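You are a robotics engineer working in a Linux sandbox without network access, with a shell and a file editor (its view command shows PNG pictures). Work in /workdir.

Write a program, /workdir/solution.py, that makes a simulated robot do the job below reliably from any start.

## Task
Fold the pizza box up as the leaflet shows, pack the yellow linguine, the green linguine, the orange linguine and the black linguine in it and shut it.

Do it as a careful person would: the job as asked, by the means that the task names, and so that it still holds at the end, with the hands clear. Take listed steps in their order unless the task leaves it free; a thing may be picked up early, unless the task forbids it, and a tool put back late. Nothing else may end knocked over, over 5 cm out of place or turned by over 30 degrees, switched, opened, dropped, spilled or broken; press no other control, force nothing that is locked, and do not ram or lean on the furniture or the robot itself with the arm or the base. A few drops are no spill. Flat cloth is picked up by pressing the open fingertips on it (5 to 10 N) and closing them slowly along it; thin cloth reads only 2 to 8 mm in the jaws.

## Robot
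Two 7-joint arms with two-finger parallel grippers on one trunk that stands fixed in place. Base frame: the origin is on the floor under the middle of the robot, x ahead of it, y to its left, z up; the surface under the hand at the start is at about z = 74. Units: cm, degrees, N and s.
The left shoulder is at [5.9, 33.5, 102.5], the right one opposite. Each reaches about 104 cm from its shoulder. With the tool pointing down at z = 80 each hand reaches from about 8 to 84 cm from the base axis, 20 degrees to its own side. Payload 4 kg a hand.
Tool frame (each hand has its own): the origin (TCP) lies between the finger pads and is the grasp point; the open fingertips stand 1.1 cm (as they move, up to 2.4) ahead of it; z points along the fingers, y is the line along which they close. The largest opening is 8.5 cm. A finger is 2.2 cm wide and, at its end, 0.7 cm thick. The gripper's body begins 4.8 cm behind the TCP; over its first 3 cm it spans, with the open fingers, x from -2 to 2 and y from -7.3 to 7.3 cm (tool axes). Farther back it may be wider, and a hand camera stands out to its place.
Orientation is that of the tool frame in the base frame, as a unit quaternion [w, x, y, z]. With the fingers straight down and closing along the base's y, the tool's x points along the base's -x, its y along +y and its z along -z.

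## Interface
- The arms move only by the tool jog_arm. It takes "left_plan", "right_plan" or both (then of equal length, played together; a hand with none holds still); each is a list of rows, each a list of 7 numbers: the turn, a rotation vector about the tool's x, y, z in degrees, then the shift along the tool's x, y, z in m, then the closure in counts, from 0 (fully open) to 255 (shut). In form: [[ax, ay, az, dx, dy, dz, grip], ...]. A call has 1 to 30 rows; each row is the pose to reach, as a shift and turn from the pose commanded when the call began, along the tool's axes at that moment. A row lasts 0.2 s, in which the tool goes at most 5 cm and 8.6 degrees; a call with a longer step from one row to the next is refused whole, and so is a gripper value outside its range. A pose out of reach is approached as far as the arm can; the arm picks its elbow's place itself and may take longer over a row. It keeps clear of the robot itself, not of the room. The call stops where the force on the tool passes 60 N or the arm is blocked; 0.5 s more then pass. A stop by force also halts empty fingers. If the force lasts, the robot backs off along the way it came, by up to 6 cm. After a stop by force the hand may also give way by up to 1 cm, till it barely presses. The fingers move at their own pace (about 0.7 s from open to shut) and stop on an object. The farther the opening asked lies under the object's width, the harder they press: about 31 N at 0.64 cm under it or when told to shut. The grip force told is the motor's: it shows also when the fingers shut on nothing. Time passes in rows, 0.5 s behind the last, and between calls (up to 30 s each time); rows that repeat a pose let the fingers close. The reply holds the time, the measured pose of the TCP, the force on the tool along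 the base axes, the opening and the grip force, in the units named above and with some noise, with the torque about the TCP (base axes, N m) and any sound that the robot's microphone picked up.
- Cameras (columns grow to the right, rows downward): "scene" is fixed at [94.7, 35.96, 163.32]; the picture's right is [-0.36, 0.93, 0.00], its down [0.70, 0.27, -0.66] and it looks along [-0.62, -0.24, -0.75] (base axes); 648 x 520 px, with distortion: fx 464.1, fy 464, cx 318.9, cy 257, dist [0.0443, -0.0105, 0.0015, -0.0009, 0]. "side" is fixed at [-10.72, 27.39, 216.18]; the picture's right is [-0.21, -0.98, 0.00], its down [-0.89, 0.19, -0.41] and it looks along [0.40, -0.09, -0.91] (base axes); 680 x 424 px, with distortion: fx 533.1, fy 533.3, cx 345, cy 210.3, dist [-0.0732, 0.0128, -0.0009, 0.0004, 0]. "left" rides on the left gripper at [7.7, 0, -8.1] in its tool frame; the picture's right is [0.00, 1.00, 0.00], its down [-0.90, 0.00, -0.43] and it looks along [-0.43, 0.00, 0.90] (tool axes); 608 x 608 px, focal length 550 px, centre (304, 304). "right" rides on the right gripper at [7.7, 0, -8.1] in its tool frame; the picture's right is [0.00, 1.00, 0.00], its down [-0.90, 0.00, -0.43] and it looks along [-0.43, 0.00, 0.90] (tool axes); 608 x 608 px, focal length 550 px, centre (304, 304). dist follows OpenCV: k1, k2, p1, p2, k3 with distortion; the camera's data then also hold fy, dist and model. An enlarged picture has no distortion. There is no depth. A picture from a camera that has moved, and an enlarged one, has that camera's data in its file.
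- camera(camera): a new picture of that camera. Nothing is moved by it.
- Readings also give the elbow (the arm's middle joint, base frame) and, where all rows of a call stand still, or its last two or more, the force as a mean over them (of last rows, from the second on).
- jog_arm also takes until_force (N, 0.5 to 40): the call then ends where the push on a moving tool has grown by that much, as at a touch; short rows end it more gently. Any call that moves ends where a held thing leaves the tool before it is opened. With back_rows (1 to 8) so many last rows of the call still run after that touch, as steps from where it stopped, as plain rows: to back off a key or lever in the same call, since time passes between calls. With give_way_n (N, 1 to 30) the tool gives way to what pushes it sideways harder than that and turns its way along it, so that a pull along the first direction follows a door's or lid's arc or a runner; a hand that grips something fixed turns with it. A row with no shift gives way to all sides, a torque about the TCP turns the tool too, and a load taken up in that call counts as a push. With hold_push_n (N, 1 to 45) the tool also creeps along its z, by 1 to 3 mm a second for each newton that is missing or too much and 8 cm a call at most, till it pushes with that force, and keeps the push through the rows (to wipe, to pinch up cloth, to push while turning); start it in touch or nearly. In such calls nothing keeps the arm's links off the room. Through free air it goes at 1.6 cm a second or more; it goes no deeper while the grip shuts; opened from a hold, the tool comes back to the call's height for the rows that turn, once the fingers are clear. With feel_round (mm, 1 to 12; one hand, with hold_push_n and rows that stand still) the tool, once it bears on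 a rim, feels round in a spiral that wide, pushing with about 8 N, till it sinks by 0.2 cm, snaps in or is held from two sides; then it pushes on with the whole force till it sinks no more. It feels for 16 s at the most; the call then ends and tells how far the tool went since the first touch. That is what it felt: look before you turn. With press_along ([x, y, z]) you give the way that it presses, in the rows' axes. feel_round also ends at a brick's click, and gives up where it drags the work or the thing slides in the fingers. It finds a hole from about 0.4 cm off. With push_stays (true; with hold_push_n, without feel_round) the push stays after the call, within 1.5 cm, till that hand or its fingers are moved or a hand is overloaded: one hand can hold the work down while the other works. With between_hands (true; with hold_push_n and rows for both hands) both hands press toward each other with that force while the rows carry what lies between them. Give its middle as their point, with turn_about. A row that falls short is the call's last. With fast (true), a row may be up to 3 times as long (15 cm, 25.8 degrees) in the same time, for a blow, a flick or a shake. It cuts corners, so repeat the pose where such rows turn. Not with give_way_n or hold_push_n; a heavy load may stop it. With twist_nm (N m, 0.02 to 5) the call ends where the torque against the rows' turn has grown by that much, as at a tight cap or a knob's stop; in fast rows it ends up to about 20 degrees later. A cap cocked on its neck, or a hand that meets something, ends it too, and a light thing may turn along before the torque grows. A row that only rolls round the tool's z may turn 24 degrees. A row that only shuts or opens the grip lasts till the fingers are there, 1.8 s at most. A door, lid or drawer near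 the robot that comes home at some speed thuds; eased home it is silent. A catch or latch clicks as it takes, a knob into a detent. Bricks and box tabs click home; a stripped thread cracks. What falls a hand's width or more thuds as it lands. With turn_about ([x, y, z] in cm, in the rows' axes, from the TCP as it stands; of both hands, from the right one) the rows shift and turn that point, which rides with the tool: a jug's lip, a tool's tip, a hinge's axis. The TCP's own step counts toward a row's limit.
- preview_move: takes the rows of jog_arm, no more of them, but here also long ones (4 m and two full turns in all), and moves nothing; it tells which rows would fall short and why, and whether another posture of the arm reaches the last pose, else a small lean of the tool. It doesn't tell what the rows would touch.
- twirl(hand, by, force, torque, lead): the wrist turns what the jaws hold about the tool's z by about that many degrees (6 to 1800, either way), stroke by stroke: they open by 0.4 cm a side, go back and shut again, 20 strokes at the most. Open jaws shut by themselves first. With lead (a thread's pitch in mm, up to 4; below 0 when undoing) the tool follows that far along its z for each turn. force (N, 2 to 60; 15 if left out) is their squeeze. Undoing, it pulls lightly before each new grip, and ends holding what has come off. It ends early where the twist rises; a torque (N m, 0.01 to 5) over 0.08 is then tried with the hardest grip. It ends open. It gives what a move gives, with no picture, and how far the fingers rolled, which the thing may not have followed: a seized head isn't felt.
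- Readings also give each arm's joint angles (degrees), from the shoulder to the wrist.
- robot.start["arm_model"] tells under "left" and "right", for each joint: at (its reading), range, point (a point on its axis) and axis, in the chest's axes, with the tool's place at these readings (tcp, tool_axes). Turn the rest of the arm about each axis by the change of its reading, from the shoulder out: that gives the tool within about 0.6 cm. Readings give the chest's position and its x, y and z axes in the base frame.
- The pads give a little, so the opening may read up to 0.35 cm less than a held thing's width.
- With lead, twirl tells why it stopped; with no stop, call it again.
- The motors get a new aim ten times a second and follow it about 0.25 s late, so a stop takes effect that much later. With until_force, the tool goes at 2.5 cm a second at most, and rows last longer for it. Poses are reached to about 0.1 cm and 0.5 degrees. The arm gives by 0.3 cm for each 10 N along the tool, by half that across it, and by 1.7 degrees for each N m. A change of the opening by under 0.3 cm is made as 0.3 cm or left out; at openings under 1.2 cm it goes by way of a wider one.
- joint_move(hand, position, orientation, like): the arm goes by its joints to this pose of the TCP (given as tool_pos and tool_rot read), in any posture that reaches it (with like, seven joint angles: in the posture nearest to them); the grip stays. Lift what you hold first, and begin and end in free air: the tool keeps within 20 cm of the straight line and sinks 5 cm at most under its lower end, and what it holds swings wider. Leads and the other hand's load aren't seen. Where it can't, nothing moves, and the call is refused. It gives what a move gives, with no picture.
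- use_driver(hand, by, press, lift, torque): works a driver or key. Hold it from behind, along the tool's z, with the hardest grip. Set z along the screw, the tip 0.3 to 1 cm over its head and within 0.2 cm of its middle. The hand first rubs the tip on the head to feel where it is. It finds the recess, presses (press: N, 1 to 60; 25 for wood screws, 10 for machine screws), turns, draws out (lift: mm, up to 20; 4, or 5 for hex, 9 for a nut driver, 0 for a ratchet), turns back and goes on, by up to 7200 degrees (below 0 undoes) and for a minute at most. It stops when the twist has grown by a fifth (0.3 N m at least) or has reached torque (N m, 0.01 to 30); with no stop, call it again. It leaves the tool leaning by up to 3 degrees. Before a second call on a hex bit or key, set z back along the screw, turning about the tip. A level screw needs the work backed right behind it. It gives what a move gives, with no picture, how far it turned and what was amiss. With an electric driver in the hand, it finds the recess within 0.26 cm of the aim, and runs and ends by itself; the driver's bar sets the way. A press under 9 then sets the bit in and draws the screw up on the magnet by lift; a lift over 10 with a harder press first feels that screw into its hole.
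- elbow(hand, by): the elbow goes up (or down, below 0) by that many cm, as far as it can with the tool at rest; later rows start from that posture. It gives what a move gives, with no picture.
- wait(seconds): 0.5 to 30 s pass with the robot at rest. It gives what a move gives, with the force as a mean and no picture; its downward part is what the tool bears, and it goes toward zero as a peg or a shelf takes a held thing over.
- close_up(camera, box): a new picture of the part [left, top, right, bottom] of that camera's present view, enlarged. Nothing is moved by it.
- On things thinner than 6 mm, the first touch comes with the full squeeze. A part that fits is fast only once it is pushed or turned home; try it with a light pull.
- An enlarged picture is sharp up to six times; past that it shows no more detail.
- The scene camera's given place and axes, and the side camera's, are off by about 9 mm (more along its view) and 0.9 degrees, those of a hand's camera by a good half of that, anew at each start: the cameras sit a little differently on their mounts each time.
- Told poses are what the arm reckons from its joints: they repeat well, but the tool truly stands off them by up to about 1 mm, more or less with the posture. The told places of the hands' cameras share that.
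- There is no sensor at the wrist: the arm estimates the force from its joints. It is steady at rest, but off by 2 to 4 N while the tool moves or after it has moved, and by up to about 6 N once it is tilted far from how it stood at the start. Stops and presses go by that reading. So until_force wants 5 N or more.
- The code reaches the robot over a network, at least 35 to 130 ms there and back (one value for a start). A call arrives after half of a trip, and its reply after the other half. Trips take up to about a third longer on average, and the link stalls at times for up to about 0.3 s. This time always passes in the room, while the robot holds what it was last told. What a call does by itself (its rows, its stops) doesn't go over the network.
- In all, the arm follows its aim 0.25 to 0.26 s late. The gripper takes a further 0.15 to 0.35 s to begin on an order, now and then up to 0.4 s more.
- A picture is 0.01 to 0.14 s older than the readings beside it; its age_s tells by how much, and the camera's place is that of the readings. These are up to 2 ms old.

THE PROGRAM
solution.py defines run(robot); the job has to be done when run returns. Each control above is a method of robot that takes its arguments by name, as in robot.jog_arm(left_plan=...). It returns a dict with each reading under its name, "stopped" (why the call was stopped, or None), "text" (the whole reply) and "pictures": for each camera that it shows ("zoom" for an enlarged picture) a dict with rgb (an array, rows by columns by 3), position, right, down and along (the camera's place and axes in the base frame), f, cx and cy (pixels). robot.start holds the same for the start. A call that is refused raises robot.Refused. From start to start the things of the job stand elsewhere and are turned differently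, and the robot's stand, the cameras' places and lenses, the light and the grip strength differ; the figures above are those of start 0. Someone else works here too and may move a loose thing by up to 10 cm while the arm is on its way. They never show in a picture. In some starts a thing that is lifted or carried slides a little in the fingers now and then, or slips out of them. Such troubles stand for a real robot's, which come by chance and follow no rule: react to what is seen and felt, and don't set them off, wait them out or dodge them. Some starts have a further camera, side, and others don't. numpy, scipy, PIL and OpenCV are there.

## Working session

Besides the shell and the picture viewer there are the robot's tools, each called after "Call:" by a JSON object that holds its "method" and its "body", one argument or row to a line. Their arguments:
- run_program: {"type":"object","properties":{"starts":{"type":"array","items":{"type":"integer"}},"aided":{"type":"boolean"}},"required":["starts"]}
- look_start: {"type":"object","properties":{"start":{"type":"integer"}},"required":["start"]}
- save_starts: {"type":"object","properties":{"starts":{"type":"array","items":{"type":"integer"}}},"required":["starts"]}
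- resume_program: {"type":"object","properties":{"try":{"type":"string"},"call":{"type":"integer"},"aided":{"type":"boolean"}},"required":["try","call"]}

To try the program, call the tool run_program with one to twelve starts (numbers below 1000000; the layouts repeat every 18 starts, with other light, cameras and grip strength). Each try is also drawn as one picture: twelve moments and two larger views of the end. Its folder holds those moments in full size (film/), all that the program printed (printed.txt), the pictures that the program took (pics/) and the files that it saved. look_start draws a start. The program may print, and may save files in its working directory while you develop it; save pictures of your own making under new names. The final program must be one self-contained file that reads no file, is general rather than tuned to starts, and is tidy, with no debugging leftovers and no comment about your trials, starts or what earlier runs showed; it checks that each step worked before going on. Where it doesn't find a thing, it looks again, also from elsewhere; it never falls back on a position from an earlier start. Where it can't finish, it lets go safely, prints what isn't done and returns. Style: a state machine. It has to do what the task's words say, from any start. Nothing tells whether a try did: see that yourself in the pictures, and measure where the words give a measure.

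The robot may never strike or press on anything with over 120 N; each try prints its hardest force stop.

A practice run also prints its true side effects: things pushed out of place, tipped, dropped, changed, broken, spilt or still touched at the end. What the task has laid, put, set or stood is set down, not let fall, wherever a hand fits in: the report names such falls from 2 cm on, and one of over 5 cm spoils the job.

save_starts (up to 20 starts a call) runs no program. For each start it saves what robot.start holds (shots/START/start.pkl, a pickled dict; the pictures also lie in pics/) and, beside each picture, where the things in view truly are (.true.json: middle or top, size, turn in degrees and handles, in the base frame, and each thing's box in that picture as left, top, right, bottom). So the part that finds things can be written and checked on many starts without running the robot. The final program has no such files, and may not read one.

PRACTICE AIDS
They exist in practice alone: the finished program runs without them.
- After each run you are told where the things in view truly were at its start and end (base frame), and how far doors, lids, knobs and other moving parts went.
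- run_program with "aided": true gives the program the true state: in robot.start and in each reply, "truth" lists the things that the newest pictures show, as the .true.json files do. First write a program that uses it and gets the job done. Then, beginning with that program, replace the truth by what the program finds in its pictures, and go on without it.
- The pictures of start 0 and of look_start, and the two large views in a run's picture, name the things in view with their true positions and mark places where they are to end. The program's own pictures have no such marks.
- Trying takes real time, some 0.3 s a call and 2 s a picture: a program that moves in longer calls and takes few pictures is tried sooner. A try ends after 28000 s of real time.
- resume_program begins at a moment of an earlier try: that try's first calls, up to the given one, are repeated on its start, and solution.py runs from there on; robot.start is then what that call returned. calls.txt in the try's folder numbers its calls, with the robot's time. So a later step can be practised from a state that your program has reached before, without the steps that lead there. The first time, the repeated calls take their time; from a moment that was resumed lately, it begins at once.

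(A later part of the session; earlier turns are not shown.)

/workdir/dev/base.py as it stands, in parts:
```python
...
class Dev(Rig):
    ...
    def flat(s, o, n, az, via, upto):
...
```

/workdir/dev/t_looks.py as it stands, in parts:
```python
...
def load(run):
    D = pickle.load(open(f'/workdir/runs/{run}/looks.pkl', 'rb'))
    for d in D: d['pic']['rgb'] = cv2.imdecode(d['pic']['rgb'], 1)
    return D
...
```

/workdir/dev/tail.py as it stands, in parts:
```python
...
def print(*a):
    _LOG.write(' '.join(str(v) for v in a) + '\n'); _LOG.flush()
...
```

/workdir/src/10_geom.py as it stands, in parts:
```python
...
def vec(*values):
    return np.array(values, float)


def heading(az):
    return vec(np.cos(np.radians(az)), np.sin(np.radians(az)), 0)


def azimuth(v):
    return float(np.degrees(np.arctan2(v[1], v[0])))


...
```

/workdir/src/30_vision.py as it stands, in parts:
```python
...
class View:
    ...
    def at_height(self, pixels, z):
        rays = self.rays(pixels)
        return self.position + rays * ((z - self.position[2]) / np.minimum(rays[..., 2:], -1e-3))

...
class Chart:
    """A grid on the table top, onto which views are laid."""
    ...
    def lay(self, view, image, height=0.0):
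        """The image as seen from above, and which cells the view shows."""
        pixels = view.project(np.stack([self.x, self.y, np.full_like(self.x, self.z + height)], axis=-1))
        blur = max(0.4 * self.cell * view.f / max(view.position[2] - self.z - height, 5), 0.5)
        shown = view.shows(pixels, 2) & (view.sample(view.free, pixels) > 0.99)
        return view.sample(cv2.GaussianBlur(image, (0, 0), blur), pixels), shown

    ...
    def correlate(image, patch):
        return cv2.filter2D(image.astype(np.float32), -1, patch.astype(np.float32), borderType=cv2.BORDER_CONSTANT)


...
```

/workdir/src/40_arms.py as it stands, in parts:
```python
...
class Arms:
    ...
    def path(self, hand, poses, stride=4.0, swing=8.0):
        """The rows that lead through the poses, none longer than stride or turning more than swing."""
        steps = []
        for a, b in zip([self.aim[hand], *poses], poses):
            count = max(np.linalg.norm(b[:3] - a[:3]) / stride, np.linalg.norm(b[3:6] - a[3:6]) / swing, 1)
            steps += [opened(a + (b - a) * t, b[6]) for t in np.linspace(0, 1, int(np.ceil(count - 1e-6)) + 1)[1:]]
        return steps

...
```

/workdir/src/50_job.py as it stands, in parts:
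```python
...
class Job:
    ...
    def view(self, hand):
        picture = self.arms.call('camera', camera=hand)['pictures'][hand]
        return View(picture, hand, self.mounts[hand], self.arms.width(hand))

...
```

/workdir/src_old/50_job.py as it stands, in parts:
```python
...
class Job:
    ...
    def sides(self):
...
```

View /workdir/m.jpg

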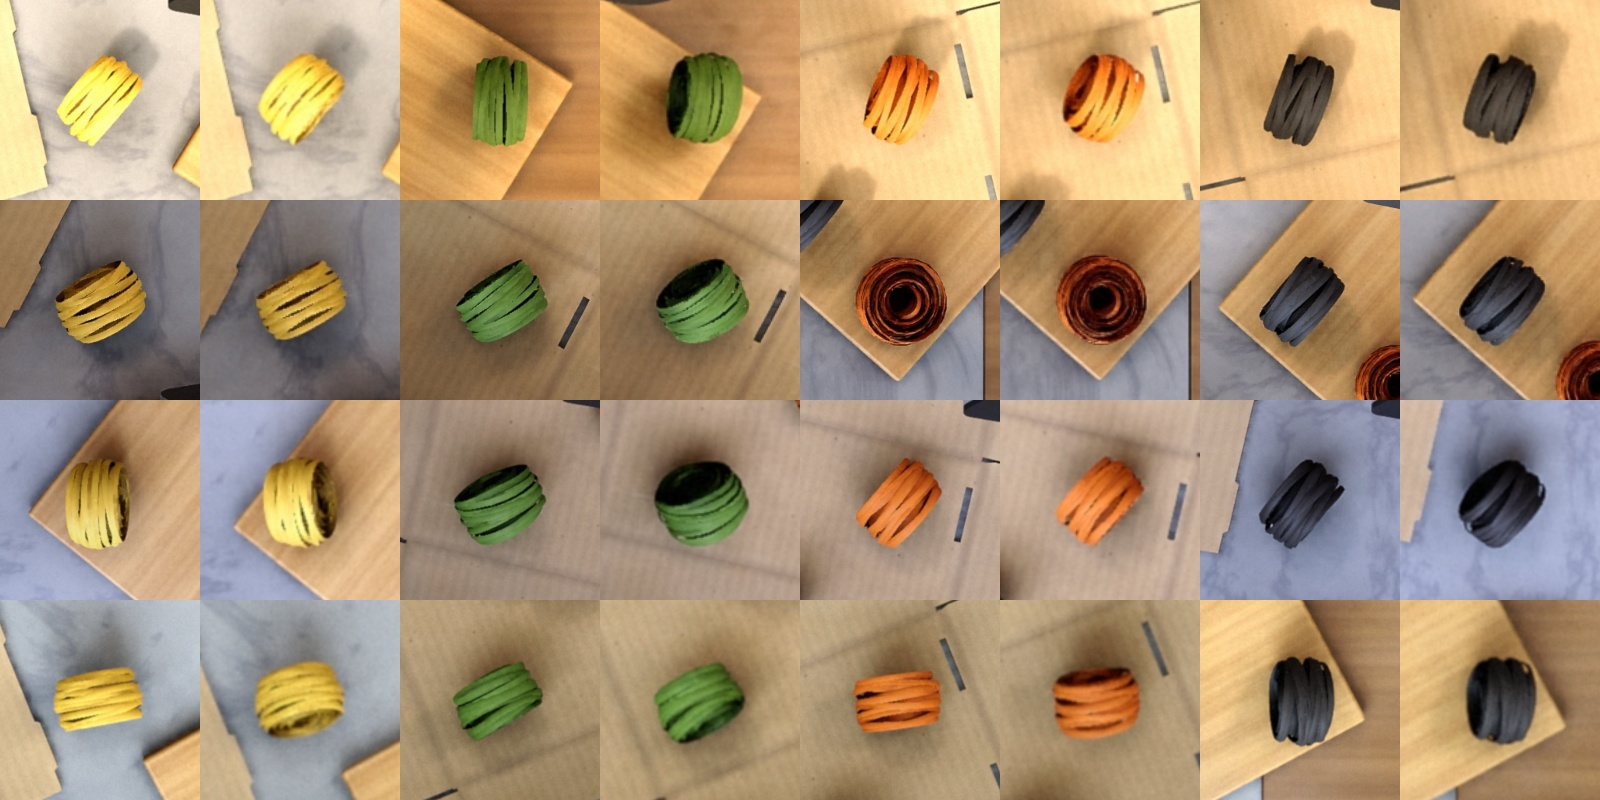

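```bash
cd /workdir && cat > src/35_nests.py <<'E'


# ---------------------------------------------------------------------------------------------- seeing the nests

NEST_RADIUS, RING_HEIGHT = 2.65, 2.25
# The logarithms of green over red and of blue over green, in the order in which the linguine is packed.
COLOURS = {'yellow': (-0.37, -1.12), 'green': (0.25, -0.83), 'orange': (-1.04, -0.75), 'black': (-0.1, -0.06)}


class Strands:
    """A view laid out finely at the height of the nests, with the direction of the strands in it."""
    OFFSETS = np.tensordot((1, 1j), np.indices((91, 91)) - 45, 1) * 0.1

    def __init__(self, view, z):
        corners = view.at_height(vec(*view.tint.shape[::-1]) * [(0, 0), (0, 1), (1, 0), (1, 1)], z + RING_HEIGHT)[:, :2]
        corners = np.clip(corners, view.position[:2] - 45, view.position[:2] + 45)
        self.chart = Chart(*zip(corners.min(axis=0), corners.max(axis=0)), z, 0.1)
        (self.light, self.shown), (self.rgb, _) = (self.chart.lay(view, image, RING_HEIGHT) for image in (view.light, view.rgb))
        gx, gy = np.gradient(ndimage.gaussian_filter(self.light, 0.7))
        self.grain = np.array([gx ** 2 - gy ** 2, 2 * gx * gy]) * self.shown / (gx ** 2 + gy ** 2 + 0.04 ** 2)

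    def mean(self, image, low, high, factor=1.0):
        """The mean of an image over a ring round each cell."""
        band = (np.abs(self.OFFSETS) >= low) & (np.abs(self.OFFSETS) < high)
        return self.chart.correlate(image, band * factor / band.sum())

    def circling(self, low, high):
        twice = 2 * np.angle(self.OFFSETS)
        return np.maximum(self.mean(self.grain[0], low, high, np.cos(twice)) + self.mean(self.grain[1], low, high, np.sin(twice)), 0)

    def disc(self, cell, radius):
        return (np.hypot(self.chart.x - self.chart.x[cell], self.chart.y - self.chart.y[cell]) < radius) & self.shown


def find_nests(view, z):
    """For each colour that a view shows, the middle of the nest's underside, taken to lie at height z.

    A nest is a disc, darker than its ground and darkest in the middle, whose strands all circle that middle.
    """
    strands = Strands(view, z)
    mean, light, shown = strands.mean, strands.light, strands.shown
    rings = np.sqrt(strands.circling(0.6, 1.7) * strands.circling(1.7, 2.9))
    dark = mean(light * shown, 3.2, 4.4) / np.maximum(mean(shown, 3.2, 4.4), 0.1) - mean(light, 0, 2.4)
    core = mean(light, 0, 0.9) - mean(light, 1.2, 2.3)
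    likeness = rings + 0.1 * np.clip(dark, 0, 2) - 0.3 * np.maximum(core, 0)
    peaks = (rings == ndimage.maximum_filter(rings, 41)) & (likeness > 0.41) & (mean(shown, 0, 2.4) > 0.7)
    nests = {}
    for cell in sorted(map(tuple, np.argwhere(peaks)), key=likeness.__getitem__):
        hue = np.diff(np.log(strands.rgb[strands.disc(cell, 2.2)].mean(axis=0) + 4))
        miss, colour = min((np.linalg.norm(hue - typical), colour) for colour, typical in COLOURS.items())
        if miss < 0.6 and (colour != 'black' or dark[cell] > 0.9):
            nests[colour] = vec(strands.chart.x[cell], strands.chart.y[cell], z)
    return nests


def find_tipped_nest(view, z, colour, flat_nests):
    """Where a nest of this colour stands on its rim, and the heading of its axis; None if the view shows none.

    From above, such a nest is an oblong patch of parallel strands that is unlike its ground on nearly all sides.
    """
    strands = Strands(view, z)
    chart, mean = strands.chart, strands.mean
    logs = np.log(cv2.GaussianBlur(strands.rgb, (0, 0), 2) + 4)
    look = np.dstack([np.diff(logs), 0.5 * logs.mean(axis=2)])
    inner = mean(look, 0, 1.3)
    unlike = np.sort([np.linalg.norm(inner - np.roll(look, (38 * heading(az)[:2]).astype(int), (0, 1)), axis=2)
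                      for az in range(0, 360, 30)], axis=0)[3]
    cos, sin = (mean(part, 0, 1.3) for part in strands.grain)
    likeness = np.minimum(unlike, 0.6) * np.minimum(np.hypot(cos, sin), 0.5) * (mean(strands.shown, 0, 3) > 0.9)
    likeness *= np.linalg.norm(inner[..., :2] - COLOURS[colour], axis=2) < 0.8
    for nest in flat_nests:
        likeness *= np.hypot(chart.x - nest[0], chart.y - nest[1]) > 3.5
    peaks = (likeness == ndimage.maximum_filter(likeness, 41)) & (likeness > 0.03)
    out = []
    for cell in sorted(map(tuple, np.argwhere(peaks)), key=likeness.__getitem__, reverse=True):
        alike = np.linalg.norm((look - inner[cell]) * (1, 1, 0.4 + 0.6 * (colour == 'black')), axis=2) < 0.6 * unlike[cell]
        patch = ndimage.binary_opening(ndimage.binary_closing(alike & strands.disc(cell, 5), iterations=4), iterations=5)
        labels = ndimage.label(patch)[0]
        points = np.column_stack([chart.x[labels == labels[cell]], chart.y[labels == labels[cell]]])
        if not labels[cell]: continue
        spreads, axes = np.linalg.eigh(np.cov(points.T))
        width, length = 3.7 * np.sqrt(spreads)
        mid = points.mean(axis=0); c2 = tuple(np.round((mid - (chart.x[0, 0], chart.y[0, 0])) / 0.1).astype(int))
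        out.append(dict(p=mid, az=azimuth((cos[c2], sin[c2])) / 2, az2=azimuth(axes[:, 0]), w=width, l=length, like=likeness[cell], un=unlike[cell], gr=np.hypot(cos, sin)[c2], hue=inner[cell]))
    return out


def locate_nests(views, z):
    """The nests that two views from the same height show. They stand at height z unless they are seen well above it."""
    first, second = (find_nests(view, z) for view in views)
    nests = {**first, **second}
    baseline, midway = (views[1].position - views[0].position)[:2], (views[0].position + views[1].position) / 2
    for colour in first.keys() & second.keys():
        middle = (first[colour] + second[colour]) / 2
        shift = max((first[colour] - second[colour])[:2] @ baseline / max(baseline @ baseline, 9), 0)
        rise = (midway - middle - Z * RING_HEIGHT) * shift / (1 + shift)
        nests[colour] = middle + rise if rise[2] > 1.8 else middle
    return nests
E
cat > dev/t_edge.py <<'E'
import sys; sys.path.insert(0, '/workdir/dev'); from t_looks import *
np.set_printoptions(suppress=True, precision=2)
def fmt(o): return f"w{o['w']:.1f} l{o['l']:.1f} like{o['like']:.2f} un{o['un']:.2f} gr{o['gr']:.2f} az{o['az'] % 180:.0f}/{o['az2'] % 180:.0f} hue{o['hue']}"
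for r in ('061_start36', '061_start38', '061_start43', '061_start46'):
    D = load(r); T = dict(zip(COLOURS, np.array(D[-1]['nests']))); E = [d for d in D if d['tag'] == 'edge']
    for k, d in enumerate(E):
        v = mk(d); flat = find_nests(v, 75)
        if flat and r[-2:] != '38': print('flat?', r, k, flat)
        for c, t in T.items():
            if np.linalg.norm(v.position[:2] - t[:2]) > (6 if v.position[2] < 110 else 16) or (r[-2:] == '38' and c == 'orange'): continue
            O = find_tipped_nest(v, 74.5, c, flat.values()); hit = [o for o in O if np.linalg.norm(o['p'] - t[:2]) < 2]
            print(r[-2:], k, c[0], round(v.position[2]), f"{np.linalg.norm(hit[0]['p'] - t[:2]):.1f} " + fmt(hit[0]) if hit else 'MISS', len(O))
E
time OMP_NUM_THREADS=1 python3 dev/t_edge.py
```

```text
flat? 061_start36 0 {'black': array([49.95, 45.58, 75.  ])}
36 0 y 121 0.2 w3.8 l5.2 like0.23 un0.75 gr0.29 az47/51 hue[-0.1  -0.85  2.57] 82
36 1 o 121 0.3 w3.5 l5.4 like0.26 un0.67 gr0.37 az70/69 hue[-0.42 -1.01  2.42] 24
36 1 b 121 0.1 w3.7 l4.8 like0.26 un0.57 gr0.40 az58/66 hue[-0.17 -0.2   2.  ] 119
36 2 o 121 0.4 w3.7 l5.1 like0.30 un0.95 gr0.51 az66/56 hue[-0.69 -1.17  2.23] 139
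36 2 b 121 0.1 w3.8 l4.7 like0.30 un0.64 gr0.47 az63/72 hue[-0.2  -0.27  1.91] 667
36 5 y 102 0.2 w3.3 l5.3 like0.25 un0.75 gr0.32 az47/49 hue[-0.06 -0.85  2.58] 1
36 6 y 102 0.1 w3.6 l5.3 like0.30 un0.77 gr0.40 az47/52 hue[-0.22 -0.8   2.32] 71
36 7 g 103 0.1 w3.5 l5.5 like0.28 un0.62 gr0.46 az90/86 hue[ 0.16 -0.94  2.26] 4
36 8 g 102 0.8 w3.4 l4.5 like0.29 un0.60 gr0.47 az88/66 hue[ 0.16 -0.93  2.24] 4
36 9 o 103 0.3 w3.2 l5.3 like0.30 un0.79 gr0.47 az69/63 hue[-0.56 -1.12  2.33] 18
36 10 o 102 0.3 w3.5 l5.2 like0.30 un0.88 gr0.54 az70/64 hue[-0.63 -1.1   2.28] 192
36 11 b 103 0.1 w3.2 l5.2 like0.30 un0.60 gr0.55 az61/67 hue[-0.18 -0.2   1.98] 4
36 12 b 102 0.1 w3.2 l4.8 like0.30 un0.61 gr0.53 az62/59 hue[-0.23 -0.3   1.88] 62
38 1 b 123 0.4 w3.2 l4.8 like0.30 un0.62 gr0.43 az40/43 hue[-0.03  0.06  2.02] 246
38 3 y 122 0.1 w3.6 l5.3 like0.30 un0.79 gr0.65 az27/31 hue[-0.25 -0.79  2.29] 523
38 4 g 122 0.2 w5.2 l5.7 like0.30 un0.75 gr0.58 az32/33 hue[ 0.04 -0.61  1.68] 298
38 5 y 103 0.0 w3.4 l5.3 like0.30 un0.84 gr0.73 az28/32 hue[-0.24 -0.85  2.33] 544
38 6 y 104 0.1 w3.8 l5.1 like0.30 un0.72 gr0.66 az28/32 hue[-0.28 -0.8   2.19] 723
38 7 g 103 0.2 w3.7 l5.2 like0.30 un0.61 gr0.51 az36/33 hue[ 0.21 -0.77  2.12] 145
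38 8 g 104 1.6 w8.5 l9.6 like0.30 un0.69 gr0.55 az43/17 hue[-0.03 -0.54  1.66] 443
38 9 b 103 0.1 w3.3 l5.2 like0.30 un0.61 gr0.51 az42/49 hue[-0.05  0.03  2.07] 310
38 10 b 103 0.8 w3.0 l4.4 like0.30 un0.62 gr0.45 az51/175 hue[-0.18 -0.1   1.8 ] 43
43 0 y 122 0.6 w4.5 l5.3 like0.30 un0.67 gr0.35 az102/110 hue[-0.3  -0.86  2.13] 129
43 1 y 122 MISS 246
43 1 o 122 0.1 w3.5 l5.4 like0.30 un0.81 gr0.41 az47/49 hue[-0.6  -0.77  2.35] 75
43 1 b 122 0.4 w3.7 l4.8 like0.30 un0.69 gr0.44 az54/30 hue[0.02 0.2  1.75] 612
flat? 061_start43 2 {'green': array([ 47.48, -18.17,  75.  ])}
43 2 o 122 0.1 w4.3 l5.8 like0.30 un0.89 gr0.40 az45/83 hue[-0.71 -0.56  1.96] 228
43 3 g 122 0.1 w3.5 l5.2 like0.30 un0.60 gr0.59 az25/30 hue[ 0.18 -0.6   2.22] 230
flat? 061_start43 4 {'green': array([ 47.72, -18.41,  75.  ])}
43 4 g 122 MISS 2
43 5 y 103 0.3 w3.9 l4.5 like0.21 un0.41 gr0.39 az99/138 hue[-0.2  -0.75  2.41] 3
43 6 y 103 1.2 w3.3 l4.0 like0.21 un0.43 gr0.28 az98/15 hue[-0.19 -0.7   2.4 ] 1
43 7 g 103 0.5 w3.7 l5.6 like0.30 un0.63 gr0.59 az22/100 hue[-0.   -0.52  1.94] 686
flat? 061_start43 8 {'green': array([ 47.71, -18.39,  75.  ])}
43 8 g 103 MISS 7
43 9 o 103 0.1 w3.4 l5.2 like0.30 un0.94 gr0.42 az49/51 hue[-0.68 -0.91  2.25] 136
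flat? 061_start43 10 {'green': array([ 47.31, -17.84,  75.  ])}
43 10 o 103 0.2 w4.4 l6.0 like0.30 un0.76 gr0.41 az47/78 hue[-0.56 -0.55  2.09] 238
43 11 b 103 0.0 w3.2 l5.2 like0.30 un0.67 gr0.46 az47/51 hue[-0.03  0.19  1.83] 125
43 12 b 103 0.2 w3.7 l5.3 like0.30 un0.66 gr0.46 az54/57 hue[-0.03  0.17  1.85] 204
46 0 b 121 0.3 w3.9 l4.4 like0.30 un0.66 gr0.26 az89/77 hue[-0.05 -0.07  1.94] 121
46 1 y 121 0.1 w4.1 l5.0 like0.30 un0.90 gr0.40 az20/18 hue[-0.16 -0.92  2.42] 250
46 1 o 121 0.1 w3.5 l5.4 like0.30 un0.71 gr0.47 az6/8 hue[-0.61 -0.87  2.34] 198
46 2 o 121 0.2 w4.3 l5.0 like0.30 un0.77 gr0.47 az8/16 hue[-0.71 -0.77  2.  ] 126
46 3 g 121 0.2 w3.8 l5.0 like0.30 un0.70 gr0.48 az34/27 hue[ 0.32 -0.79  2.26] 197
46 4 g 121 0.2 w4.4 l5.4 like0.30 un0.68 gr0.61 az26/80 hue[-0.   -0.71  1.77] 654
46 5 y 102 0.1 w4.2 l5.0 like0.30 un0.96 gr0.41 az17/13 hue[-0.16 -0.92  2.43] 71
46 6 y 102 0.2 w3.3 l5.1 like0.30 un1.00 gr0.48 az14/11 hue[-0.19 -0.93  2.45] 93
46 7 g 102 0.2 w3.5 l5.3 like0.30 un0.61 gr0.59 az30/31 hue[ 0.19 -0.76  2.19] 334
46 8 g 102 0.4 w3.1 l6.1 like0.30 un0.64 gr0.65 az27/86 hue[-0.03 -0.7   1.98] 628
46 9 o 102 0.1 w3.6 l5.2 like0.30 un0.75 gr0.52 az10/11 hue[-0.6  -0.9   2.33] 299
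flat? 061_start46 10 {'green': array([ 46.87, -17.89,  75.  ])}
46 10 o 102 0.3 w4.9 l5.5 like0.30 un0.74 gr0.50 az11/69 hue[-0.63 -0.66  2.01] 380
46 11 b 102 0.1 w3.8 l5.0 like0.30 un0.60 gr0.39 az94/83 hue[-0.06 -0.06  2.01] 92
46 12 b 102 0.6 w3.8 l4.3 like0.30 un0.63 gr0.25 az100/58 hue[-0.07 -0.08  2.01] 21
real	3m2.546s
user	3m0.510s
sys	0m0.471s
```

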